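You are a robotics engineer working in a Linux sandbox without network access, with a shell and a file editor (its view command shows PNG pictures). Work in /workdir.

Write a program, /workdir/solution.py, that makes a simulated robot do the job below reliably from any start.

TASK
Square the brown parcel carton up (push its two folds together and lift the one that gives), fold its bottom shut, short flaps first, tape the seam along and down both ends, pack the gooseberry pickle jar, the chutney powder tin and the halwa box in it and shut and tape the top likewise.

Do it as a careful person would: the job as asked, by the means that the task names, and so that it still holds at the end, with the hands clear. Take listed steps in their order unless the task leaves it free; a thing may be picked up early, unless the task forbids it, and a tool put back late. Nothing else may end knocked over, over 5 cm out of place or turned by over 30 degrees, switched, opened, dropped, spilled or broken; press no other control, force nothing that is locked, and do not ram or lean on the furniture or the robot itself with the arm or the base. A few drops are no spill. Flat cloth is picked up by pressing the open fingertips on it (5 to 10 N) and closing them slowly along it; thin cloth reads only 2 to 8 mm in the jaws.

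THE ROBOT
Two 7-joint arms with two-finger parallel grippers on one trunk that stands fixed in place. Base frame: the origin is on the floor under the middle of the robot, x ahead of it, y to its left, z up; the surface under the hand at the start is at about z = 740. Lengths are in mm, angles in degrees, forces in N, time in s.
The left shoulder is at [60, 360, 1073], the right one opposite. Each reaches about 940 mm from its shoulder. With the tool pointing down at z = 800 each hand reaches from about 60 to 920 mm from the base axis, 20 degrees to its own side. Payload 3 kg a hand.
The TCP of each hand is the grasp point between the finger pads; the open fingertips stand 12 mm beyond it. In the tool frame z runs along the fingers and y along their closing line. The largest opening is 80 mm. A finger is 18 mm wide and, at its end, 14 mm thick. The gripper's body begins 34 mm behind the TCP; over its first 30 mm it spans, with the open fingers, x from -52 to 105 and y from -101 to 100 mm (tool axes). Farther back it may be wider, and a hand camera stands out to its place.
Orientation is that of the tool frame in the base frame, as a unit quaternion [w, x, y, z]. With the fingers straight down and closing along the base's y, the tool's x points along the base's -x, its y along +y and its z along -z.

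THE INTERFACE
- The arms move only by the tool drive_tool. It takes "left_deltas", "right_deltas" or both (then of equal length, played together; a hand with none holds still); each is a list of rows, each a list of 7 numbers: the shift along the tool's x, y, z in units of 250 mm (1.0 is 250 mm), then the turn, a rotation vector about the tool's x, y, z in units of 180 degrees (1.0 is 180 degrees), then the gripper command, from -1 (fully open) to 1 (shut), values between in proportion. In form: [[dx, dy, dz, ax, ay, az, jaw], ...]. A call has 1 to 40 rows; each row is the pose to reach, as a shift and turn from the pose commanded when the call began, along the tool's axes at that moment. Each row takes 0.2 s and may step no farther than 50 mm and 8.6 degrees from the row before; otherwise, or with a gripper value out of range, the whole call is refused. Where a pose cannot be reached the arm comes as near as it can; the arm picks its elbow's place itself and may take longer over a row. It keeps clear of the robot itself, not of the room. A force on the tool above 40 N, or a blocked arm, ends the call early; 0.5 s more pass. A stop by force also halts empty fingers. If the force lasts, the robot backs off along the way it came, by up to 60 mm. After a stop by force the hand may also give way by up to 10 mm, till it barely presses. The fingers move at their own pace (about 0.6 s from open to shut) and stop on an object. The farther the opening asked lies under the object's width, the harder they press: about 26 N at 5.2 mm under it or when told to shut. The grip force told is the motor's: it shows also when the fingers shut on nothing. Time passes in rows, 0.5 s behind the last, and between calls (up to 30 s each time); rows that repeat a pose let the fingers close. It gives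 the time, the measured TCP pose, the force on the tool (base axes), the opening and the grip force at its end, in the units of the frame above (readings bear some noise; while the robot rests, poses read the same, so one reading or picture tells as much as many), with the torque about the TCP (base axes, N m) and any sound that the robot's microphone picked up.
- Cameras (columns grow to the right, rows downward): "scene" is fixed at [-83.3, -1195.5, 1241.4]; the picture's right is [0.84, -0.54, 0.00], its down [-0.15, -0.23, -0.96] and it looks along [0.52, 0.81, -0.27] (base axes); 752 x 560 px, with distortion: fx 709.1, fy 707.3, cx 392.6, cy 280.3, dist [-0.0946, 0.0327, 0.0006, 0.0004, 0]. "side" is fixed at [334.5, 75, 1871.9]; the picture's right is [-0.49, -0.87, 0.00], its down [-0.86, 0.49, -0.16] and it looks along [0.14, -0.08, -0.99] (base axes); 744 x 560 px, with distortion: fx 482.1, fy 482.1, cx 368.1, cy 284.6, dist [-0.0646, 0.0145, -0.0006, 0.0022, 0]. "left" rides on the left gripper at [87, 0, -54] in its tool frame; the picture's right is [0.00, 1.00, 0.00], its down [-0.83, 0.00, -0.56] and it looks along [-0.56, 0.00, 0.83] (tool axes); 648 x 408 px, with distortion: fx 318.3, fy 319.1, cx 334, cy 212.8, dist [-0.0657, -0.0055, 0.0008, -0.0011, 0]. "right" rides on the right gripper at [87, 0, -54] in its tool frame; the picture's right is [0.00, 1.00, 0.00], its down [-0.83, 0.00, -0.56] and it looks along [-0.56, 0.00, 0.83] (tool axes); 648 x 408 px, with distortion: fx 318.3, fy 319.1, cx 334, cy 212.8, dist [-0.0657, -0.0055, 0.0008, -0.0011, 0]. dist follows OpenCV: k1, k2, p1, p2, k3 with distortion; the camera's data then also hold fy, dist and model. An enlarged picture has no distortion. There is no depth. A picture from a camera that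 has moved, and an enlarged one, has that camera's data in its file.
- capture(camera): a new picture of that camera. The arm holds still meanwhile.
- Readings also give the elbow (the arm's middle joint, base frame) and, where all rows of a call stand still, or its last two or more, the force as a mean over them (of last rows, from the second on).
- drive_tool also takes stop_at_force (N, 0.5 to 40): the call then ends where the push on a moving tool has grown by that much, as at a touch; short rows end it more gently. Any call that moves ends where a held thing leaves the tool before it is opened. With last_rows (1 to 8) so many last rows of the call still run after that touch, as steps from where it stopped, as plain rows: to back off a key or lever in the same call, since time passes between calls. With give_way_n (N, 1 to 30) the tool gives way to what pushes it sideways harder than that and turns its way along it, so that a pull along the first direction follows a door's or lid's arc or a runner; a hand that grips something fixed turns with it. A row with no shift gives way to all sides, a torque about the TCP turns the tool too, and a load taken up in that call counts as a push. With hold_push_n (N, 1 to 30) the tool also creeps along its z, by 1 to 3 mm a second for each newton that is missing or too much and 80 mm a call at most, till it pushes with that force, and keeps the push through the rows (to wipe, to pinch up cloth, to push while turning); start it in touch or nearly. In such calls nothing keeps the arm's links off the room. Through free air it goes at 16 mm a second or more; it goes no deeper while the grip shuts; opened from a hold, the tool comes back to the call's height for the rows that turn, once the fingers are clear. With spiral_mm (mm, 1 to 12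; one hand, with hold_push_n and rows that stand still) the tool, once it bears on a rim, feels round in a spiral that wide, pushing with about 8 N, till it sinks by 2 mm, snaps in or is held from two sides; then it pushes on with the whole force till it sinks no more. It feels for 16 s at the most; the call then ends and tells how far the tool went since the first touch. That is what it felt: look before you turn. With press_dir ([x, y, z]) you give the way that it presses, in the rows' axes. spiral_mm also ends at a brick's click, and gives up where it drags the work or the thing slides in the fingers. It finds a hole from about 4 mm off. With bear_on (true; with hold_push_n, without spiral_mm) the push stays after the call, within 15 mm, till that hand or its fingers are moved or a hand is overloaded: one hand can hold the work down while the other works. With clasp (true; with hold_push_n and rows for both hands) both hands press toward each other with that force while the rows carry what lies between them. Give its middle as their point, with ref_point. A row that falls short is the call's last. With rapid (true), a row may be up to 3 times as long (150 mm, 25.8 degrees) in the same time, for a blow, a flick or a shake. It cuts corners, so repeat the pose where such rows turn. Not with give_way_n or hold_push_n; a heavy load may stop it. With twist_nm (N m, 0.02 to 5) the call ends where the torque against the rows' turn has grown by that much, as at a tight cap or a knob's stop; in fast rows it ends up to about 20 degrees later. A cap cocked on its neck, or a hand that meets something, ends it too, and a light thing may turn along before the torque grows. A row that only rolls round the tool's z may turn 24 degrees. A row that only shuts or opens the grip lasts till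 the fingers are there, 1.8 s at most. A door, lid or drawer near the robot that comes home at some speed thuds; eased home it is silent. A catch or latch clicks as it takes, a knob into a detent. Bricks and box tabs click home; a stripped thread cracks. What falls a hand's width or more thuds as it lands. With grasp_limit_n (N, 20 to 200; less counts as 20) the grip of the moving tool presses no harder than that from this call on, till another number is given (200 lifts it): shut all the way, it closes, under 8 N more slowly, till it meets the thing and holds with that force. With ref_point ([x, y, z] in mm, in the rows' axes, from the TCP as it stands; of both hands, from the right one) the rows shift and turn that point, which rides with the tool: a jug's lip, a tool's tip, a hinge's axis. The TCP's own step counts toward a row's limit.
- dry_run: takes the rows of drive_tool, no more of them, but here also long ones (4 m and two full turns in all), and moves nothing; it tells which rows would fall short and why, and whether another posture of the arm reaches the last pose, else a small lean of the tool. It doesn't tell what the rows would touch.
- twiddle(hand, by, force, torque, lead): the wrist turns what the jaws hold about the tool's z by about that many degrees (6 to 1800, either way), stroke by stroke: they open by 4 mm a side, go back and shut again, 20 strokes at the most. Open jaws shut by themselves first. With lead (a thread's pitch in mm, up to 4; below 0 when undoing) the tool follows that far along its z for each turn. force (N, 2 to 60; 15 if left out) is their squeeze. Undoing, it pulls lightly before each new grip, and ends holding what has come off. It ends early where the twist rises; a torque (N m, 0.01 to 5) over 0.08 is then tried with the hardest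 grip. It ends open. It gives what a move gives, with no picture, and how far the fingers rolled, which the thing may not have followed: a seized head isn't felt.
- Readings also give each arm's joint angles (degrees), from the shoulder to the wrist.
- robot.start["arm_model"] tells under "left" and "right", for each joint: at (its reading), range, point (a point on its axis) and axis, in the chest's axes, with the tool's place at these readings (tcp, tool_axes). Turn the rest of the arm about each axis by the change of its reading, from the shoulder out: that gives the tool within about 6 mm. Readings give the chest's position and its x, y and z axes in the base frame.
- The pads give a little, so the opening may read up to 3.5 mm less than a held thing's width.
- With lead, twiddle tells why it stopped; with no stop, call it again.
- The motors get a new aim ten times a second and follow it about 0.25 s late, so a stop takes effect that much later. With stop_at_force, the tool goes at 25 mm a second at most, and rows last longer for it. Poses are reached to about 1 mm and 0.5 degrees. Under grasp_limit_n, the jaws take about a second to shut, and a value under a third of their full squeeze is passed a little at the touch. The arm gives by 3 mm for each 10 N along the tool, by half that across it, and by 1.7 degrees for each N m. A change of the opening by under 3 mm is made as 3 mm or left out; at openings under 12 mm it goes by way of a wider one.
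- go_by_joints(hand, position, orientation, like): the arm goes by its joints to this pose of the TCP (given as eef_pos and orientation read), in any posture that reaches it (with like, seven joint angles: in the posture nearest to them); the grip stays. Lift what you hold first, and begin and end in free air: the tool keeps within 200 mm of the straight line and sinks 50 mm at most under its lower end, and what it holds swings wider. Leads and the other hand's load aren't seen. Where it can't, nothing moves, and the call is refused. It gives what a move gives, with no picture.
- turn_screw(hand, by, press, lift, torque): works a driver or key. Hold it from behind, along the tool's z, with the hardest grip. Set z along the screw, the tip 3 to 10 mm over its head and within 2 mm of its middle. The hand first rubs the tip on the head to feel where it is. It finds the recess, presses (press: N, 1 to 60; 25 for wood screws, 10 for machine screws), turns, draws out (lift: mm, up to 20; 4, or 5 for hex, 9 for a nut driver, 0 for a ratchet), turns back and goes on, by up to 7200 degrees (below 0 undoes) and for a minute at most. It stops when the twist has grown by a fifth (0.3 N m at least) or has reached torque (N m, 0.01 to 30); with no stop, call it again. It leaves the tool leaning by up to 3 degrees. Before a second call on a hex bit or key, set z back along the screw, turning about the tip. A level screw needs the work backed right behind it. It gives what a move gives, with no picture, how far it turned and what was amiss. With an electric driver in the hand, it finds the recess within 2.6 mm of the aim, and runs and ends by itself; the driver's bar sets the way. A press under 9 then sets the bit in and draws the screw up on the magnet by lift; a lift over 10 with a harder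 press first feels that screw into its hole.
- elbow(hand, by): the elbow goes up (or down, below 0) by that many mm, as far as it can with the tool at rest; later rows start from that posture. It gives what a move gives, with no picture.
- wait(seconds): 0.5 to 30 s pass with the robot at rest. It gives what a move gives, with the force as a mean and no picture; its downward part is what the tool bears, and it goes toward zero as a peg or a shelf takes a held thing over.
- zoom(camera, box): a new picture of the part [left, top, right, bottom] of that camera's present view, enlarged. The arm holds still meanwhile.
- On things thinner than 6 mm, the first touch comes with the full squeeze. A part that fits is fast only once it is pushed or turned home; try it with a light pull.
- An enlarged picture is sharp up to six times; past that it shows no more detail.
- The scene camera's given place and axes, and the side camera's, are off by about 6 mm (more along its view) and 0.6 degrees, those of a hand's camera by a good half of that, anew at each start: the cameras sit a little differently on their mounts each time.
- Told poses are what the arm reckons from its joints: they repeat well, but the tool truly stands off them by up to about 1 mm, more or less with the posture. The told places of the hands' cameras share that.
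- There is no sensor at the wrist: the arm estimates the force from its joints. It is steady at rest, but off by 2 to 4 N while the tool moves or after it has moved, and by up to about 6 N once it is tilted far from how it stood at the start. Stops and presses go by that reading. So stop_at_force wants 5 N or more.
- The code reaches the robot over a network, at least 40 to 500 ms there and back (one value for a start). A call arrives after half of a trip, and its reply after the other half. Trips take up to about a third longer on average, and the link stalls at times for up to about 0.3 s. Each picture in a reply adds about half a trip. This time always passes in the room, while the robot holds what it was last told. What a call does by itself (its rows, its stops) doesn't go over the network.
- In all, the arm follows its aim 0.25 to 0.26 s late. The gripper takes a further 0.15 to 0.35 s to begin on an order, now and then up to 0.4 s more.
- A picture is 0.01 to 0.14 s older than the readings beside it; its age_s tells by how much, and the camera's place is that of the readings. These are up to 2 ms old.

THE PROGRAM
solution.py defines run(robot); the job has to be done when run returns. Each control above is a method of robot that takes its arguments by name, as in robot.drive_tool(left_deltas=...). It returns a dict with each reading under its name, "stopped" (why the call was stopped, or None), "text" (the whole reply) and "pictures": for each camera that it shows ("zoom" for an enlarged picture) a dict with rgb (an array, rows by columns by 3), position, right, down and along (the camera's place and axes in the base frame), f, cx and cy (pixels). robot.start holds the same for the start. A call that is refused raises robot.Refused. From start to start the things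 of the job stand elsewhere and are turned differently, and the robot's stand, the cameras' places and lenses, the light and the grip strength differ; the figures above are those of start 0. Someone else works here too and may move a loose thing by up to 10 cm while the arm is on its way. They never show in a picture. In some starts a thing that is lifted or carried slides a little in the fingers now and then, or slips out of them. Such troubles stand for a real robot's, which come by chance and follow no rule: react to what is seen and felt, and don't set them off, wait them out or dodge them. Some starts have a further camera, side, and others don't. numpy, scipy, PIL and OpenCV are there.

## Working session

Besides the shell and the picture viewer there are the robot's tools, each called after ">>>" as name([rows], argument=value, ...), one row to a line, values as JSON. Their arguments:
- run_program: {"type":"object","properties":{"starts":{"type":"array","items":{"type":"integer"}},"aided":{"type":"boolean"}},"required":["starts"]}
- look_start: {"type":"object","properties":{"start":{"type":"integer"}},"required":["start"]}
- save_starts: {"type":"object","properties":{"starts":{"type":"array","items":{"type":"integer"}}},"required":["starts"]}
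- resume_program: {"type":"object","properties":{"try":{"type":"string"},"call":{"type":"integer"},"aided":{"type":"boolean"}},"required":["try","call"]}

Start 0 reads:
t: 0.0
left_eef_pos: [418.5, 338.6, 989.7]
left_orientation: [0.0, -0.001, 1.0, 0.0]
left_ft_force: [0.0, 0.0, 0.0]
left_torque: [0.0, 0.0, 0.0]
left_grip_width: 79.9
left_grasp_force: 0.0
left_joint angles: [-0.4, -27.0, 4.0, 158.9, 2.4, 48.1, 1.7]
left_elbow: [-9.9, 354.2, 1392.1]
right_eef_pos: [590.8, -165.8, 1003.6]
right_orientation: [0.0, 0.0, 1.0, 0.0]
right_ft_force: [0.0, 0.0, 0.0]
right_torque: [0.0, 0.0, 0.0]
right_grip_width: 79.9
right_grasp_force: 0.0
right_joint angles: [15.6, 7.1, 4.6, 119.9, -0.7, 53.0, 20.6]
right_elbow: [175.1, -320.9, 1376.0]
chest position: [0.2, 0.1, 1072.9]
chest axes: [[1.0, 0.0, 0.0], [0.0, 1.0, 0.0], [0.0, 0.0, 1.0]]
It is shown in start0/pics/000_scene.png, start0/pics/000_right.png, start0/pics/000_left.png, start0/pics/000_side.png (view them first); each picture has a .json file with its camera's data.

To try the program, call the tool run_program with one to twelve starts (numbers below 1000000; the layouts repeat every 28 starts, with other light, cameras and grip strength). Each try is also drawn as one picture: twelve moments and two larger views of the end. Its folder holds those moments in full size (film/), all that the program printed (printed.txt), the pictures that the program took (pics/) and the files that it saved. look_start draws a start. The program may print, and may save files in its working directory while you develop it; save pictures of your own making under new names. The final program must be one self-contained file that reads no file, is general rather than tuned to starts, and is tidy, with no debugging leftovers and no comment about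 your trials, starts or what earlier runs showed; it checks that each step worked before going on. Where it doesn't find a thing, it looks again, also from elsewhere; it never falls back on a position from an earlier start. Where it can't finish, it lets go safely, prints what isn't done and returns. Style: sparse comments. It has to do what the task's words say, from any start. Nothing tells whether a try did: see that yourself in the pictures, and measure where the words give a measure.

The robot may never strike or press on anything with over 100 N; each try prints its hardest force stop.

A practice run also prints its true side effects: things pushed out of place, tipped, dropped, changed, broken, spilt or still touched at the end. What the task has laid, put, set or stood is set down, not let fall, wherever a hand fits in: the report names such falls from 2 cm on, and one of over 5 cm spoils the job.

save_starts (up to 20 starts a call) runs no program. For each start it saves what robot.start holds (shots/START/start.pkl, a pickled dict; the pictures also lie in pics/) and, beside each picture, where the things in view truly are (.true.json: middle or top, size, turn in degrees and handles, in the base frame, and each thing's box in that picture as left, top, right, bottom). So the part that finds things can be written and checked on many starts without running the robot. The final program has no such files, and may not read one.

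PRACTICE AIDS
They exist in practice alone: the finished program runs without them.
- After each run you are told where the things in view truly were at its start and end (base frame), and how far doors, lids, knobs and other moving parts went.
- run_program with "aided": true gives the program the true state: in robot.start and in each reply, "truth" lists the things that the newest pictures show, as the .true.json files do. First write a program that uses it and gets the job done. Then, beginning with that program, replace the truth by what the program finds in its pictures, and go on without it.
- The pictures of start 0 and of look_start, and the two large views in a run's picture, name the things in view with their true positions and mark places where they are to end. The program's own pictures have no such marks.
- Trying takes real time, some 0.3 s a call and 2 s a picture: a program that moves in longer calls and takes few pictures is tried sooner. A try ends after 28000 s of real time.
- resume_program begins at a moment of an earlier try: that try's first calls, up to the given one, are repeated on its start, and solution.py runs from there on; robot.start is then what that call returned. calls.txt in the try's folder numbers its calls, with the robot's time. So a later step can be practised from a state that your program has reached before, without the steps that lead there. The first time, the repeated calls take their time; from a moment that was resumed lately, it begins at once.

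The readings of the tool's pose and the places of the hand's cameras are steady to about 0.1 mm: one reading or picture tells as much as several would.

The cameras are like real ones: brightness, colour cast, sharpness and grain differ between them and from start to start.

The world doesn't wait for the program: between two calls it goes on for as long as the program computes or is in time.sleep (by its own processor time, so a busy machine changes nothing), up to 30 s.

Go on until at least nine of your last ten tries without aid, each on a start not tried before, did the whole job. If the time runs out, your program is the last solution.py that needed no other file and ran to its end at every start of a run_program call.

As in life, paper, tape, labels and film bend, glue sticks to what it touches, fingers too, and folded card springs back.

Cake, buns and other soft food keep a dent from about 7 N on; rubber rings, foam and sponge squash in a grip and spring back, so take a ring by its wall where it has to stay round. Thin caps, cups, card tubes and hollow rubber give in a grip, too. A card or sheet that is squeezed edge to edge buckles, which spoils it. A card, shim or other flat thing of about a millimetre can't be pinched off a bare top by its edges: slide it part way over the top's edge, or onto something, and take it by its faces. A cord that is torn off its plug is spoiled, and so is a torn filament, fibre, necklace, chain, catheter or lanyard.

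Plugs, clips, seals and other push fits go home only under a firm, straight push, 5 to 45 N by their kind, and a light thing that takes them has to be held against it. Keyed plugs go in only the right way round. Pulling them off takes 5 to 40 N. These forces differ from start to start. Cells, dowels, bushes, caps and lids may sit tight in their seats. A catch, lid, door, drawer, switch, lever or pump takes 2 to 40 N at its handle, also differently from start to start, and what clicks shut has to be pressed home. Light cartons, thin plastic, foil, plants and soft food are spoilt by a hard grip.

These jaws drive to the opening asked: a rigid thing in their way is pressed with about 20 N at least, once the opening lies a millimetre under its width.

```bash
cd /workdir; ls -laR . | head -100; nproc; free -g; python3 -c "import sys, numpy, scipy, cv2, PIL; print(sys.version, numpy.__version__, scipy.__version__, cv2.__version__, PIL.__version__)"
```

```text
.:
total 16
drwxr-xr-x  4 agent agent 4096 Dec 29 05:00 .
drwxr-xr-x 22 root  root  4096 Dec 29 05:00 ..
drwxr-xr-x  2 agent agent 4096 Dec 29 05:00 pics
drwxr-xr-x  3 agent agent 4096 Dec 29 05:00 start0

./pics:
total 8
drwxr-xr-x 2 agent agent 4096 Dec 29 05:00 .
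drwxr-xr-x 4 agent agent 4096 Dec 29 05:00 ..

./start0:
total 12
drwxr-xr-x 3 agent agent 4096 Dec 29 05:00 .
drwxr-xr-x 4 agent agent 4096 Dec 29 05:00 ..
drwxr-xr-x 2 agent agent 4096 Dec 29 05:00 pics

./start0/pics:
total 1888
drwxr-xr-x 2 agent agent   4096 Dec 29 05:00 .
drwxr-xr-x 3 agent agent   4096 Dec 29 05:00 ..
-rw-r--r-- 1 agent agent    273 Jan  1  1970 000_left.json
-rw-r--r-- 1 agent agent 352034 Jan  1  1970 000_left.png
-rw-r--r-- 1 agent agent    273 Jan  1  1970 000_right.json
-rw-r--r-- 1 agent agent 318843 Jan  1  1970 000_right.png
-rw-r--r-- 1 agent agent    275 Jan  1  1970 000_scene.json
-rw-r--r-- 1 agent agent 602007 Jan  1  1970 000_scene.png
-rw-r--r-- 1 agent agent    274 Jan  1  1970 000_side.json
-rw-r--r-- 1 agent agent 634662 Jan  1  1970 000_side.png
2
               total        used        free      shared  buff/cache   available
Mem:               3           0           3           0           0           3
Swap:              0           0           0
3.13.15 (main, Aug  5 2026, 12:25:43) [GCC 15.3.0] 2.3.5 1.16.1 4.12.0 12.3.0
```

View /workdir/start0/pics/000_scene.png

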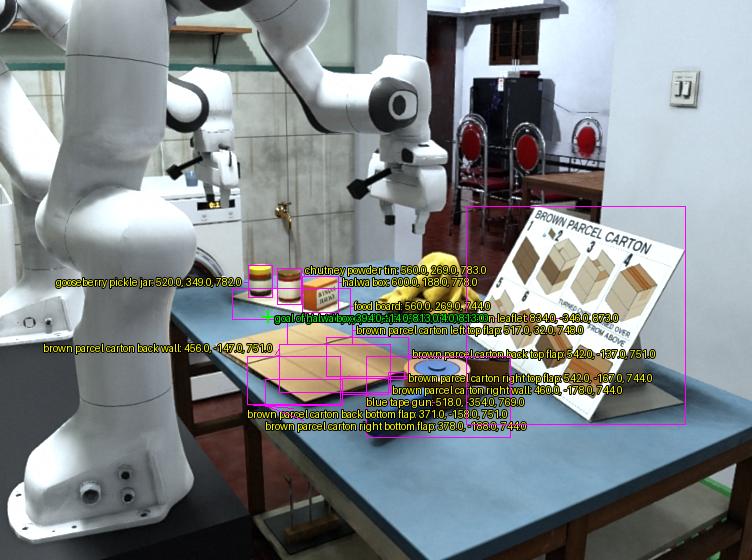

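View /workdir/start0/pics/000_side.png

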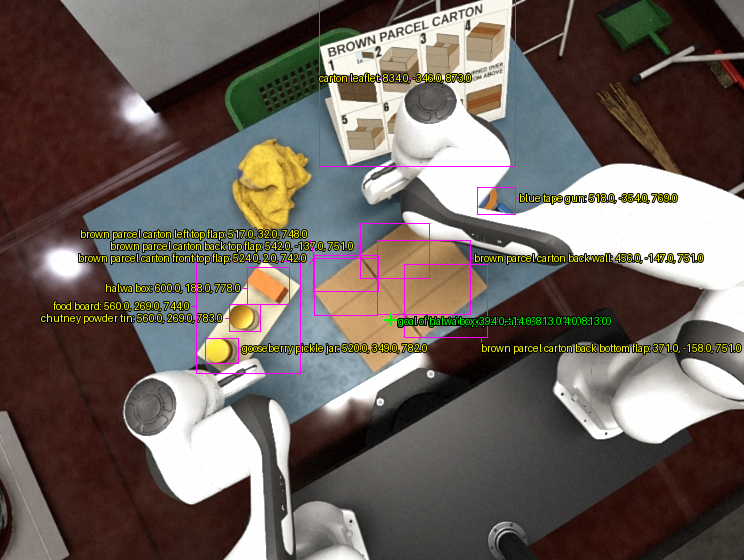

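View /workdir/start0/pics/000_left.png

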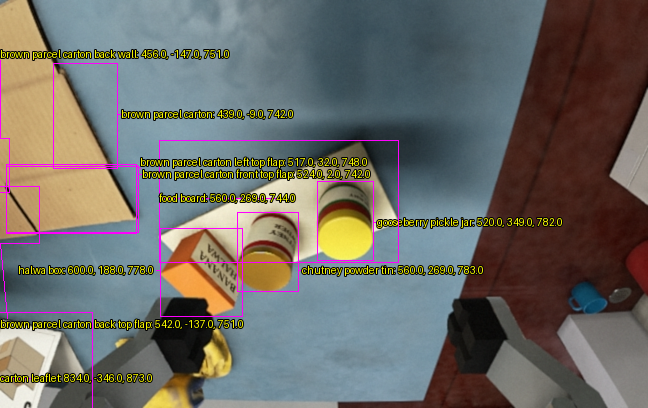

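View /workdir/start0/pics/000_right.png

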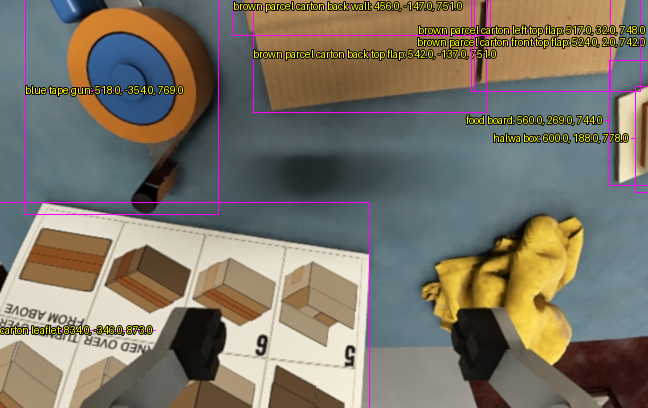

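>>> save_starts(starts=[0,1,2,3,4,5,6,7,8,9,10,11,12,13,14,15,16,17,18,19])

```text
shots/0: start.pkl, pics/000_scene.true.json, pics/000_right.true.json, pics/000_left.true.json, pics/000_side.true.json
shots/1: start.pkl, pics/000_scene.true.json, pics/000_right.true.json, pics/000_left.true.json, pics/000_side.true.json
shots/2: start.pkl, pics/000_scene.true.json, pics/000_right.true.json, pics/000_left.true.json, pics/000_side.true.json
shots/3: start.pkl, pics/000_scene.true.json, pics/000_right.true.json, pics/000_left.true.json, pics/000_side.true.json
shots/4: start.pkl, pics/000_scene.true.json, pics/000_right.true.json, pics/000_left.true.json, pics/000_side.true.json
shots/5: start.pkl, pics/000_scene.true.json, pics/000_right.true.json, pics/000_left.true.json, pics/000_side.true.json
shots/6: start.pkl, pics/000_scene.true.json, pics/000_right.true.json, pics/000_left.true.json, pics/000_side.true.json
shots/7: start.pkl, pics/000_scene.true.json, pics/000_right.true.json, pics/000_left.true.json, pics/000_side.true.json
shots/8: start.pkl, pics/000_scene.true.json, pics/000_right.true.json, pics/000_left.true.json, pics/000_side.true.json
shots/9: start.pkl, pics/000_scene.true.json, pics/000_right.true.json, pics/000_left.true.json, pics/000_side.true.json
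shots/10: start.pkl, pics/000_scene.true.json, pics/000_right.true.json, pics/000_left.true.json, pics/000_side.true.json
shots/11: start.pkl, pics/000_scene.true.json, pics/000_right.true.json, pics/000_left.true.json, pics/000_side.true.json
shots/12: start.pkl, pics/000_scene.true.json, pics/000_right.true.json, pics/000_left.true.json, pics/000_side.true.json
shots/13: start.pkl, pics/000_scene.true.json, pics/000_right.true.json, pics/000_left.true.json, pics/000_side.true.json
shots/14: start.pkl, pics/000_scene.true.json, pics/000_right.true.json, pics/000_left.true.json, pics/000_side.true.json
shots/15: start.pkl, pics/000_scene.true.json, pics/000_right.true.json, pics/000_left.true.json, pics/000_side.true.json
shots/16: start.pkl, pics/000_scene.true.json, pics/000_right.true.json, pics/000_left.true.json, pics/000_side.true.json
shots/17: start.pkl, pics/000_scene.true.json, pics/000_right.true.json, pics/000_left.true.json, pics/000_side.true.json
shots/18: start.pkl, pics/000_scene.true.json, pics/000_right.true.json, pics/000_left.true.json, pics/000_side.true.json
shots/19: start.pkl, pics/000_scene.true.json, pics/000_right.true.json, pics/000_left.true.json, pics/000_side.true.json
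```

```bash
cd /workdir; cat start0/pics/*.json; ls -R shots | head -40
```

```text
{"position": [332.6, 338.2, 1043.1], "right": [-0.0026, 1.0, -0.0005], "down": [0.8272, 0.0025, 0.5619], "along": [0.5619, 0.001, -0.8272], "f": 318.3, "cx": 334.0, "cy": 212.8, "fy": 319.1, "dist": [-0.0657, -0.0055, 0.0008, -0.0011, 0], "model": "radial", "age_s": 0.033}{"position": [504.5, -165.2, 1056.8], "right": [-0.0011, 1.0, -0.0007], "down": [0.8276, 0.0013, 0.5614], "along": [0.5614, -0.0, -0.8276], "f": 318.3, "cx": 334.0, "cy": 212.8, "fy": 319.1, "dist": [-0.0657, -0.0055, 0.0008, -0.0011, 0], "model": "radial", "age_s": 0.017}{"position": [-83.3, -1195.5, 1241.4], "right": [0.8427, -0.5385, 0.0], "down": [-0.1479, -0.2314, -0.9616], "along": [0.5178, 0.8103, -0.2746], "f": 709.1, "cx": 392.6, "cy": 280.3, "fy": 707.3, "dist": [-0.0946, 0.0327, 0.0006, 0.0004, 0], "model": "radial", "age_s": 0.06}{"position": [334.5, 75.0, 1871.9], "right": [-0.4934, -0.8698, 0.0], "down": [-0.8584, 0.487, -0.1613], "along": [0.1403, -0.0796, -0.9869], "f": 482.1, "cx": 368.1, "cy": 284.6, "fy": 482.1, "dist": [-0.0646, 0.0145, -0.0006, 0.0022, 0], "model": "radial", "age_s": 0.116}shots:
0
1
10
11
12
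13
14
15
16
17
18
19
2
3
4
5
6
7
8
9

shots/0:
pics
start.pkl

shots/0/pics:
000_left.json
000_left.png
000_left.true.json
000_right.json
000_right.png
000_right.true.json
000_scene.json
000_scene.png
000_scene.true.json
000_side.json
000_side.png
000_side.true.json
```

```bash
cd /workdir; python3 -c "
import json,pickle
for c in ['scene','side','left','right']:
    d=json.load(open(f'shots/0/pics/000_{c}.true.json'))
    print(c)
    if isinstance(d,list):
        for x in d: print('  ',x)
    else:
        for k,v in d.items():
            if isinstance(v,list):
                for x in v: print('  ',x)
            else: print(k,v)
s=pickle.load(open('shots/0/start.pkl','rb'))
for k,v in s.items():
    if k=='pictures':
        for c,p in v.items(): print(c,{a:(b if a!='rgb' else b.shape) for a,b in p.items()})
    else: print(k,':',v)
"
```

```text
scene
time_s 0.0
   {'name': 'brown parcel carton', 'centre': [439.0, -9.0, 742.0], 'size': [200.0, 101.0, 4.0], 'yaw': -83.0, 'tilt': 0, 'foot_top_z': [740.0, 743.0]}
   {'name': 'gooseberry pickle jar', 'centre': [520.0, 349.0, 782.0], 'size': [54.0, 54.0, 68.0], 'yaw': -154.0, 'tilt': 0, 'foot_top_z': [748.0, 816.0], 'box': [248, 265, 272, 297]}
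   {'name': 'brown parcel carton inside', 'top': [394.0, -14.0, 813.0], 'size': [188.0, 128.0], 'yaw': -83.0}
   {'name': 'chutney powder tin', 'centre': [560.0, 269.0, 783.0], 'size': [55.0, 55.0, 70.0], 'yaw': -154.0, 'tilt': 0, 'foot_top_z': [748.0, 818.0], 'box': [277, 268, 301, 304]}
   {'name': 'halwa box', 'centre': [600.0, 188.0, 778.0], 'size': [80.0, 40.0, 60.0], 'yaw': -154.0, 'tilt': 0, 'foot_top_z': [748.0, 808.0], 'box': [302, 276, 338, 312]}
   {'name': 'brown parcel carton back top flap', 'centre': [542.0, -137.0, 751.0], 'handles': [[569.0, -133.0, 751.0]], 'moves': 'turns', 'axis': [-0.13, 0.99, 0.0], 'pivot': [506.0, -141.0, 751.0], 'now': 0.0, 'shut_open': [90.0, 0.0], 'box': [326, 337, 408, 376]}
   {'name': 'brown parcel carton right top flap', 'centre': [542.0, -167.0, 744.0], 'handles': [[569.0, -164.0, 744.0]], 'moves': 'turns', 'axis': [0.13, -0.99, 0.03], 'pivot': [506.0, -171.0, 744.0], 'now': -0.0, 'shut_open': [90.0, 0.0], 'box': [388, 372, 404, 379]}
   {'name': 'brown parcel carton back wall', 'centre': [456.0, -147.0, 751.0], 'moves': 'turns', 'axis': [-0.99, -0.13, 0.0], 'pivot': [469.0, -247.0, 749.0], 'now': 178.0, 'shut_open': [90.0, 0.0], 'box': [279, 344, 390, 392]}
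   {'name': 'brown parcel carton right wall', 'centre': [460.0, -178.0, 744.0], 'moves': 'turns', 'axis': [-0.99, -0.13, 0.0], 'pivot': [451.0, -108.0, 743.0], 'now': 2.0, 'shut_open': [90.0, 0.0], 'box': [342, 378, 388, 394]}
   {'name': 'food board', 'centre': [560.0, 269.0, 744.0], 'size': [110.0, 270.0, 8.0], 'yaw': -154.0, 'tilt': 0, 'foot_top_z': [740.0, 748.0], 'box': [232, 288, 350, 319]}
   {'name': 'blue tape gun', 'centre': [518.0, -354.0, 769.0], 'size': [307.0, 125.0, 58.0], 'yaw': 17.0, 'tilt': 0, 'foot_top_z': [740.0, 798.0], 'handles': [[434.0, -398.0, 769.0]], 'box': [366, 356, 510, 437]}
   {'name': 'brown parcel carton front top flap', 'centre': [524.0, 2.0, 742.0], 'handles': [[551.0, 6.0, 742.0]], 'moves': 'turns', 'axis': [0.13, -0.99, 0.0], 'pivot': [489.0, -2.0, 742.0], 'now': 0.0, 'shut_open': [90.0, 0.0]}
   {'name': 'brown parcel carton left top flap', 'centre': [517.0, 32.0, 748.0], 'handles': [[544.0, 35.0, 748.0]], 'moves': 'turns', 'axis': [-0.13, 0.99, -0.03], 'pivot': [481.0, 27.0, 748.0], 'now': 0.0, 'shut_open': [90.0, 0.0], 'box': [287, 321, 352, 344]}
   {'name': 'brown parcel carton back bottom flap', 'centre': [371.0, -158.0, 751.0], 'handles': [[348.0, -194.0, 751.0]], 'moves': 'turns', 'axis': [0.13, -0.99, 0.0], 'pivot': [406.0, -154.0, 751.0], 'now': 0.0, 'shut_open': [90.0, 0.0], 'box': [247, 356, 340, 404]}
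   {'name': 'brown parcel carton right bottom flap', 'centre': [378.0, -188.0, 744.0], 'handles': [[348.0, -169.0, 743.0]], 'moves': 'turns', 'axis': [-0.13, 0.99, -0.03], 'pivot': [414.0, -183.0, 744.0], 'now': -0.0, 'shut_open': [90.0, 0.0], 'box': [265, 379, 342, 405]}
   {'name': 'carton leaflet', 'centre': [834.0, -346.0, 873.0], 'size': [420.0, 193.0, 265.0], 'yaw': -101.0, 'tilt': 0, 'foot_top_z': [740.0, 1005.0], 'box': [466, 206, 685, 424]}
side
time_s 0.0
   {'name': 'brown parcel carton', 'centre': [439.0, -9.0, 742.0], 'size': [200.0, 101.0, 4.0], 'yaw': -83.0, 'tilt': 0, 'foot_top_z': [740.0, 743.0]}
   {'name': 'gooseberry pickle jar', 'centre': [520.0, 349.0, 782.0], 'size': [54.0, 54.0, 68.0], 'yaw': -154.0, 'tilt': 0, 'foot_top_z': [748.0, 816.0], 'box': [205, 338, 238, 363]}
   {'name': 'brown parcel carton inside', 'top': [394.0, -14.0, 813.0], 'size': [188.0, 128.0], 'yaw': -83.0}
   {'name': 'chutney powder tin', 'centre': [560.0, 269.0, 783.0], 'size': [55.0, 55.0, 70.0], 'yaw': -154.0, 'tilt': 0, 'foot_top_z': [748.0, 818.0], 'box': [229, 304, 260, 331]}
   {'name': 'halwa box', 'centre': [600.0, 188.0, 778.0], 'size': [80.0, 40.0, 60.0], 'yaw': -154.0, 'tilt': 0, 'foot_top_z': [748.0, 808.0], 'box': [247, 267, 289, 304]}
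   {'name': 'brown parcel carton back top flap', 'centre': [542.0, -137.0, 751.0], 'handles': [[569.0, -133.0, 751.0]], 'moves': 'turns', 'axis': [-0.13, 0.99, 0.0], 'pivot': [506.0, -141.0, 751.0], 'now': 0.0, 'shut_open': [90.0, 0.0], 'box': [360, 223, 429, 278]}
   {'name': 'brown parcel carton right top flap', 'centre': [542.0, -167.0, 744.0], 'handles': [[569.0, -164.0, 744.0]], 'moves': 'turns', 'axis': [0.13, -0.99, 0.03], 'pivot': [506.0, -171.0, 744.0], 'now': -0.0, 'shut_open': [90.0, 0.0]}
   {'name': 'brown parcel carton back wall', 'centre': [456.0, -147.0, 751.0], 'moves': 'turns', 'axis': [-0.99, -0.13, 0.0], 'pivot': [469.0, -247.0, 749.0], 'now': 178.0, 'shut_open': [90.0, 0.0], 'box': [377, 240, 470, 314]}
   {'name': 'brown parcel carton right wall', 'centre': [460.0, -178.0, 744.0], 'moves': 'turns', 'axis': [-0.99, -0.13, 0.0], 'pivot': [451.0, -108.0, 743.0], 'now': 2.0, 'shut_open': [90.0, 0.0]}
   {'name': 'food board', 'centre': [560.0, 269.0, 744.0], 'size': [110.0, 270.0, 8.0], 'yaw': -154.0, 'tilt': 0, 'foot_top_z': [740.0, 748.0], 'box': [196, 261, 300, 373]}
   {'name': 'blue tape gun', 'centre': [518.0, -354.0, 769.0], 'size': [307.0, 125.0, 58.0], 'yaw': 17.0, 'tilt': 0, 'foot_top_z': [740.0, 798.0], 'handles': [[434.0, -398.0, 769.0]], 'box': [477, 187, 515, 214]}
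   {'name': 'brown parcel carton front top flap', 'centre': [524.0, 2.0, 742.0], 'handles': [[551.0, 6.0, 742.0]], 'moves': 'turns', 'axis': [0.13, -0.99, 0.0], 'pivot': [489.0, -2.0, 742.0], 'now': 0.0, 'shut_open': [90.0, 0.0], 'box': [313, 255, 378, 291]}
   {'name': 'brown parcel carton left top flap', 'centre': [517.0, 32.0, 748.0], 'handles': [[544.0, 35.0, 748.0]], 'moves': 'turns', 'axis': [-0.13, 0.99, -0.03], 'pivot': [481.0, 27.0, 748.0], 'now': 0.0, 'shut_open': [90.0, 0.0], 'box': [314, 258, 377, 315]}
   {'name': 'brown parcel carton back bottom flap', 'centre': [371.0, -158.0, 751.0], 'handles': [[348.0, -194.0, 751.0]], 'moves': 'turns', 'axis': [0.13, -0.99, 0.0], 'pivot': [406.0, -154.0, 751.0], 'now': 0.0, 'shut_open': [90.0, 0.0], 'box': [404, 264, 487, 337]}
   {'name': 'brown parcel carton right bottom flap', 'centre': [378.0, -188.0, 744.0], 'handles': [[348.0, -169.0, 743.0]], 'moves': 'turns', 'axis': [-0.13, 0.99, -0.03], 'pivot': [414.0, -183.0, 744.0], 'now': -0.0, 'shut_open': [90.0, 0.0]}
   {'name': 'carton leaflet', 'centre': [834.0, -346.0, 873.0], 'size': [420.0, 193.0, 265.0], 'yaw': -101.0, 'tilt': 0, 'foot_top_z': [740.0, 1005.0], 'box': [319, -9, 515, 166]}
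left
time_s 0.0
   {'name': 'brown parcel carton', 'centre': [439.0, -9.0, 742.0], 'size': [200.0, 101.0, 4.0], 'yaw': -83.0, 'tilt': 0, 'foot_top_z': [740.0, 743.0], 'box': [53, 63, 117, 168]}
   {'name': 'gooseberry pickle jar', 'centre': [520.0, 349.0, 782.0], 'size': [54.0, 54.0, 68.0], 'yaw': -154.0, 'tilt': 0, 'foot_top_z': [748.0, 816.0], 'box': [317, 181, 373, 260]}
   {'name': 'brown parcel carton inside', 'top': [394.0, -14.0, 813.0], 'size': [188.0, 128.0], 'yaw': -83.0}
   {'name': 'chutney powder tin', 'centre': [560.0, 269.0, 783.0], 'size': [55.0, 55.0, 70.0], 'yaw': -154.0, 'tilt': 0, 'foot_top_z': [748.0, 818.0], 'box': [237, 212, 298, 291]}
   {'name': 'halwa box', 'centre': [600.0, 188.0, 778.0], 'size': [80.0, 40.0, 60.0], 'yaw': -154.0, 'tilt': 0, 'foot_top_z': [748.0, 808.0], 'box': [160, 228, 242, 316]}
   {'name': 'brown parcel carton back top flap', 'centre': [542.0, -137.0, 751.0], 'handles': [[569.0, -133.0, 751.0]], 'moves': 'turns', 'axis': [-0.13, 0.99, 0.0], 'pivot': [506.0, -141.0, 751.0], 'now': 0.0, 'shut_open': [90.0, 0.0], 'box': [-25, 186, 39, 243]}
   {'name': 'brown parcel carton right top flap', 'centre': [542.0, -167.0, 744.0], 'handles': [[569.0, -164.0, 744.0]], 'moves': 'turns', 'axis': [0.13, -0.99, 0.03], 'pivot': [506.0, -171.0, 744.0], 'now': -0.0, 'shut_open': [90.0, 0.0]}
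   {'name': 'brown parcel carton back wall', 'centre': [456.0, -147.0, 751.0], 'moves': 'turns', 'axis': [-0.99, -0.13, 0.0], 'pivot': [469.0, -247.0, 749.0], 'now': 178.0, 'shut_open': [90.0, 0.0], 'box': [-25, 138, 9, 192]}
   {'name': 'brown parcel carton right wall', 'centre': [460.0, -178.0, 744.0], 'moves': 'turns', 'axis': [-0.99, -0.13, 0.0], 'pivot': [451.0, -108.0, 743.0], 'now': 2.0, 'shut_open': [90.0, 0.0]}
   {'name': 'food board', 'centre': [560.0, 269.0, 744.0], 'size': [110.0, 270.0, 8.0], 'yaw': -154.0, 'tilt': 0, 'foot_top_z': [740.0, 748.0], 'box': [159, 140, 398, 262]}
   {'name': 'blue tape gun', 'centre': [518.0, -354.0, 769.0], 'size': [307.0, 125.0, 58.0], 'yaw': 17.0, 'tilt': 0, 'foot_top_z': [740.0, 798.0], 'handles': [[434.0, -398.0, 769.0]]}
   {'name': 'brown parcel carton front top flap', 'centre': [524.0, 2.0, 742.0], 'handles': [[551.0, 6.0, 742.0]], 'moves': 'turns', 'axis': [0.13, -0.99, 0.0], 'pivot': [489.0, -2.0, 742.0], 'now': 0.0, 'shut_open': [90.0, 0.0], 'box': [6, 166, 138, 232]}
   {'name': 'brown parcel carton left top flap', 'centre': [517.0, 32.0, 748.0], 'handles': [[544.0, 35.0, 748.0]], 'moves': 'turns', 'axis': [-0.13, 0.99, -0.03], 'pivot': [481.0, 27.0, 748.0], 'now': 0.0, 'shut_open': [90.0, 0.0], 'box': [6, 164, 136, 233]}
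   {'name': 'brown parcel carton back bottom flap', 'centre': [371.0, -158.0, 751.0], 'handles': [[348.0, -194.0, 751.0]], 'moves': 'turns', 'axis': [0.13, -0.99, 0.0], 'pivot': [406.0, -154.0, 751.0], 'now': 0.0, 'shut_open': [90.0, 0.0]}
   {'name': 'brown parcel carton right bottom flap', 'centre': [378.0, -188.0, 744.0], 'handles': [[348.0, -169.0, 743.0]], 'moves': 'turns', 'axis': [-0.13, 0.99, -0.03], 'pivot': [414.0, -183.0, 744.0], 'now': -0.0, 'shut_open': [90.0, 0.0]}
   {'name': 'carton leaflet', 'centre': [834.0, -346.0, 873.0], 'size': [420.0, 193.0, 265.0], 'yaw': -101.0, 'tilt': 0, 'foot_top_z': [740.0, 1005.0], 'box': [-22, 312, 92, 444]}
right
time_s 0.0
   {'name': 'brown parcel carton', 'centre': [439.0, -9.0, 742.0], 'size': [200.0, 101.0, 4.0], 'yaw': -83.0, 'tilt': 0, 'foot_top_z': [740.0, 743.0]}
   {'name': 'gooseberry pickle jar', 'centre': [520.0, 349.0, 782.0], 'size': [54.0, 54.0, 68.0], 'yaw': -154.0, 'tilt': 0, 'foot_top_z': [748.0, 816.0]}
   {'name': 'brown parcel carton inside', 'top': [394.0, -14.0, 813.0], 'size': [188.0, 128.0], 'yaw': -83.0}
   {'name': 'chutney powder tin', 'centre': [560.0, 269.0, 783.0], 'size': [55.0, 55.0, 70.0], 'yaw': -154.0, 'tilt': 0, 'foot_top_z': [748.0, 818.0]}
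   {'name': 'halwa box', 'centre': [600.0, 188.0, 778.0], 'size': [80.0, 40.0, 60.0], 'yaw': -154.0, 'tilt': 0, 'foot_top_z': [748.0, 808.0], 'box': [635, 86, 690, 192]}
   {'name': 'brown parcel carton back top flap', 'centre': [542.0, -137.0, 751.0], 'handles': [[569.0, -133.0, 751.0]], 'moves': 'turns', 'axis': [-0.13, 0.99, 0.0], 'pivot': [506.0, -141.0, 751.0], 'now': 0.0, 'shut_open': [90.0, 0.0], 'box': [253, -2, 486, 112]}
   {'name': 'brown parcel carton right top flap', 'centre': [542.0, -167.0, 744.0], 'handles': [[569.0, -164.0, 744.0]], 'moves': 'turns', 'axis': [0.13, -0.99, 0.03], 'pivot': [506.0, -171.0, 744.0], 'now': -0.0, 'shut_open': [90.0, 0.0]}
   {'name': 'brown parcel carton back wall', 'centre': [456.0, -147.0, 751.0], 'moves': 'turns', 'axis': [-0.99, -0.13, 0.0], 'pivot': [469.0, -247.0, 749.0], 'now': 178.0, 'shut_open': [90.0, 0.0], 'box': [233, -32, 490, 35]}
   {'name': 'brown parcel carton right wall', 'centre': [460.0, -178.0, 744.0], 'moves': 'turns', 'axis': [-0.99, -0.13, 0.0], 'pivot': [451.0, -108.0, 743.0], 'now': 2.0, 'shut_open': [90.0, 0.0]}
   {'name': 'food board', 'centre': [560.0, 269.0, 744.0], 'size': [110.0, 270.0, 8.0], 'yaw': -154.0, 'tilt': 0, 'foot_top_z': [740.0, 748.0], 'box': [609, 60, 690, 185]}
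   {'name': 'blue tape gun', 'centre': [518.0, -354.0, 769.0], 'size': [307.0, 125.0, 58.0], 'yaw': 17.0, 'tilt': 0, 'foot_top_z': [740.0, 798.0], 'handles': [[434.0, -398.0, 769.0]], 'box': [25, -31, 218, 214]}
   {'name': 'brown parcel carton front top flap', 'centre': [524.0, 2.0, 742.0], 'handles': [[551.0, 6.0, 742.0]], 'moves': 'turns', 'axis': [0.13, -0.99, 0.0], 'pivot': [489.0, -2.0, 742.0], 'now': 0.0, 'shut_open': [90.0, 0.0], 'box': [471, -1, 610, 91]}
   {'name': 'brown parcel carton left top flap', 'centre': [517.0, 32.0, 748.0], 'handles': [[544.0, 35.0, 748.0]], 'moves': 'turns', 'axis': [-0.13, 0.99, -0.03], 'pivot': [481.0, 27.0, 748.0], 'now': 0.0, 'shut_open': [90.0, 0.0], 'box': [474, -29, 640, 91]}
   {'name': 'brown parcel carton back bottom flap', 'centre': [371.0, -158.0, 751.0], 'handles': [[348.0, -194.0, 751.0]], 'moves': 'turns', 'axis': [0.13, -0.99, 0.0], 'pivot': [406.0, -154.0, 751.0], 'now': 0.0, 'shut_open': [90.0, 0.0]}
   {'name': 'brown parcel carton right bottom flap', 'centre': [378.0, -188.0, 744.0], 'handles': [[348.0, -169.0, 743.0]], 'moves': 'turns', 'axis': [-0.13, 0.99, -0.03], 'pivot': [414.0, -183.0, 744.0], 'now': -0.0, 'shut_open': [90.0, 0.0]}
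   {'name': 'carton leaflet', 'centre': [834.0, -346.0, 873.0], 'size': [420.0, 193.0, 265.0], 'yaw': -101.0, 'tilt': 0, 'foot_top_z': [740.0, 1005.0], 'box': [-26, 202, 369, 460]}
stopped : None
text : t: 0.0
left_eef_pos: [418.5, 338.6, 989.7]
left_orientation: [0.0, -0.001, 1.0, 0.0]
left_ft_force: [0.0, 0.0, 0.0]
left_torque: [0.0, 0.0, 0.0]
left_grip_width: 79.9
left_grasp_force: 0.0
left_joint angles: [-0.4, -27.0, 4.0, 158.9, 2.4, 48.1, 1.7]
left_elbow: [-9.9, 354.2, 1392.1]
right_eef_pos: [590.8, -165.8, 1003.6]
right_orientation: [0.0, 0.0, 1.0, 0.0]
right_ft_force: [0.0, 0.0, 0.0]
right_torque: [0.0, 0.0, 0.0]
right_grip_width: 79.9
right_grasp_force: 0.0
right_joint angles: [15.6, 7.1, 4.6, 119.9, -0.7, 53.0, 20.6]
right_elbow: [175.1, -320.9, 1376.0]
chest position: [0.2, 0.1, 1072.9]
chest axes: [[1.0, 0.0, 0.0], [0.0, 1.0, 0.0], [0.0, 0.0, 1.0]]
t : 0.0
left_eef_pos : [418.5, 338.6, 989.7]
left_orientation : [0.0, -0.001, 1.0, 0.0]
left_ft_force : [0.0, 0.0, 0.0]
left_torque : [0.0, 0.0, 0.0]
left_grip_width : 79.9
left_grasp_force : 0.0
left_joint angles : [-0.4, -27.0, 4.0, 158.9, 2.4, 48.1, 1.7]
left_elbow : [-9.9, 354.2, 1392.1]
right_eef_pos : [590.8, -165.8, 1003.6]
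right_orientation : [0.0, 0.0, 1.0, 0.0]
right_ft_force : [0.0, 0.0, 0.0]
right_torque : [0.0, 0.0, 0.0]
right_grip_width : 79.9
right_grasp_force : 0.0
right_joint angles : [15.6, 7.1, 4.6, 119.9, -0.7, 53.0, 20.6]
right_elbow : [175.1, -320.9, 1376.0]
chest position : [0.2, 0.1, 1072.9]
chest axes : [[1.0, 0.0, 0.0], [0.0, 1.0, 0.0], [0.0, 0.0, 1.0]]
scene {'position': array([  -83.3, -1195.5,  1241.4]), 'right': array([ 0.8427, -0.5385,  0.    ]), 'down': array([-0.1479, -0.2314, -0.9616]), 'along': array([ 0.5178,  0.8103, -0.2746]), 'f': 709.1, 'cx': 392.6, 'cy': 280.3, 'fy': 707.3, 'dist': array([-0.0946,  0.0327,  0.0006,  0.0004,  0.    ]), 'model': 'radial', 'age_s': 0.06, 'rgb': (560, 752, 3)}
right {'position': array([ 504.5, -165.2, 1056.8]), 'right': array([-1.1e-03,  1.0e+00, -7.0e-04]), 'down': array([0.8276, 0.0013, 0.5614]), 'along': array([ 0.5614, -0.    , -0.8276]), 'f': 318.3, 'cx': 334.0, 'cy': 212.8, 'fy': 319.1, 'dist': array([-0.0657, -0.0055,  0.0008, -0.0011,  0.    ]), 'model': 'radial', 'age_s': 0.017, 'rgb': (408, 648, 3)}
left {'position': array([ 332.6,  338.2, 1043.1]), 'right': array([-2.6e-03,  1.0e+00, -5.0e-04]), 'down': array([0.8272, 0.0025, 0.5619]), 'along': array([ 0.5619,  0.001 , -0.8272]), 'f': 318.3, 'cx': 334.0, 'cy': 212.8, 'fy': 319.1, 'dist': array([-0.0657, -0.0055,  0.0008, -0.0011,  0.    ]), 'model': 'radial', 'age_s': 0.033, 'rgb': (408, 648, 3)}
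side {'position': array([ 334.5,   75. , 1871.9]), 'right': array([-0.4934, -0.8698,  0.    ]), 'down': array([-0.8584,  0.487 , -0.1613]), 'along': array([ 0.1403, -0.0796, -0.9869]), 'f': 482.1, 'cx': 368.1, 'cy': 284.6, 'fy': 482.1, 'dist': array([-0.0646,  0.0145, -0.0006,  0.0022,  0.    ]), 'model': 'radial', 'age_s': 0.116, 'rgb': (560, 744, 3)}
arm_model : {'left': {'at': [-0.36, -27.02, 3.99, 158.91, 2.43, 48.08, 1.66], 'range': [[-164.0, 164.0], [-99.0, 99.0], [-164.0, 164.0], [6.0, 174.0], [-164.0, 164.0], [-33.0, 179.0], [-209.0, 119.0]], 'point': [[60.0, 360.0, 0.0], [60.0, 360.0, 0.0], [-83.6, 359.1, 281.5], [-10.2, 353.8, 318.9], [330.4, 341.0, 123.7], [330.4, 341.0, 123.7], [418.3, 338.6, 16.7]], 'axis': [[0.0, 0.0, -1.0], [-0.0063, 1.0, 0.0], [0.4543, 0.0029, -0.8908], [0.0556, 0.998, 0.0316], [-0.7438, 0.0203, 0.6681], [0.0274, 0.9996, 0.0001], [0.0001, -0.0001, 1.0]], 'slides': [False, False, False, False, False, False, False], 'tcp': [418.3, 338.6, -83.3], 'tool_axes': [[-1.0, -0.0016, 0.0001], [-0.0016, 1.0, 0.0001], [-0.0001, 0.0001, -1.0]]}, 'right': {'at': [15.61, 7.15, 4.6, 119.93, -0.72, 52.98, 20.61], 'range': [[-164.0, 164.0], [-99.0, 99.0], [-164.0, 164.0], [6.0, 174.0], [-164.0, 164.0], [-33.0, 179.0], [-209.0, 119.0]], 'point': [[60.0, -360.0, 0.0], [60.0, -360.0, 0.0], [97.9, -349.4, 313.5], [174.7, -321.1, 303.3], [508.4, -196.7, 137.7], [508.4, -196.7, 137.7], [590.7, -165.8, 30.7]], 'axis': [[0.0, 0.0, 1.0], [-0.269, 0.9631, 0.0], [0.1199, 0.0335, 0.9922], [-0.3448, 0.9386, 0.01], [0.747, 0.2808, -0.6026], [-0.3519, 0.936, -0.0001], [-0.0006, -0.0003, -1.0]], 'slides': [False, False, False, False, False, False, False], 'tcp': [590.7, -165.8, -69.3], 'tool_axes': [[-1.0, 0.0, 0.0006], [0.0, 1.0, -0.0003], [-0.0006, -0.0003, -1.0]]}}
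```

>>> save_starts(starts=[20,21,22,23,24,25,26,27])

```text
shots/20: start.pkl, pics/000_scene.true.json, pics/000_right.true.json, pics/000_left.true.json, pics/000_side.true.json
shots/21: start.pkl, pics/000_scene.true.json, pics/000_right.true.json, pics/000_left.true.json, pics/000_side.true.json
shots/22: start.pkl, pics/000_scene.true.json, pics/000_right.true.json, pics/000_left.true.json, pics/000_side.true.json
shots/23: start.pkl, pics/000_scene.true.json, pics/000_right.true.json, pics/000_left.true.json, pics/000_side.true.json
shots/24: start.pkl, pics/000_scene.true.json, pics/000_right.true.json, pics/000_left.true.json, pics/000_side.true.json
shots/25: start.pkl, pics/000_scene.true.json, pics/000_right.true.json, pics/000_left.true.json, pics/000_side.true.json
shots/26: start.pkl, pics/000_scene.true.json, pics/000_right.true.json, pics/000_left.true.json, pics/000_side.true.json
shots/27: start.pkl, pics/000_scene.true.json, pics/000_right.true.json, pics/000_left.true.json, pics/000_side.true.json
```

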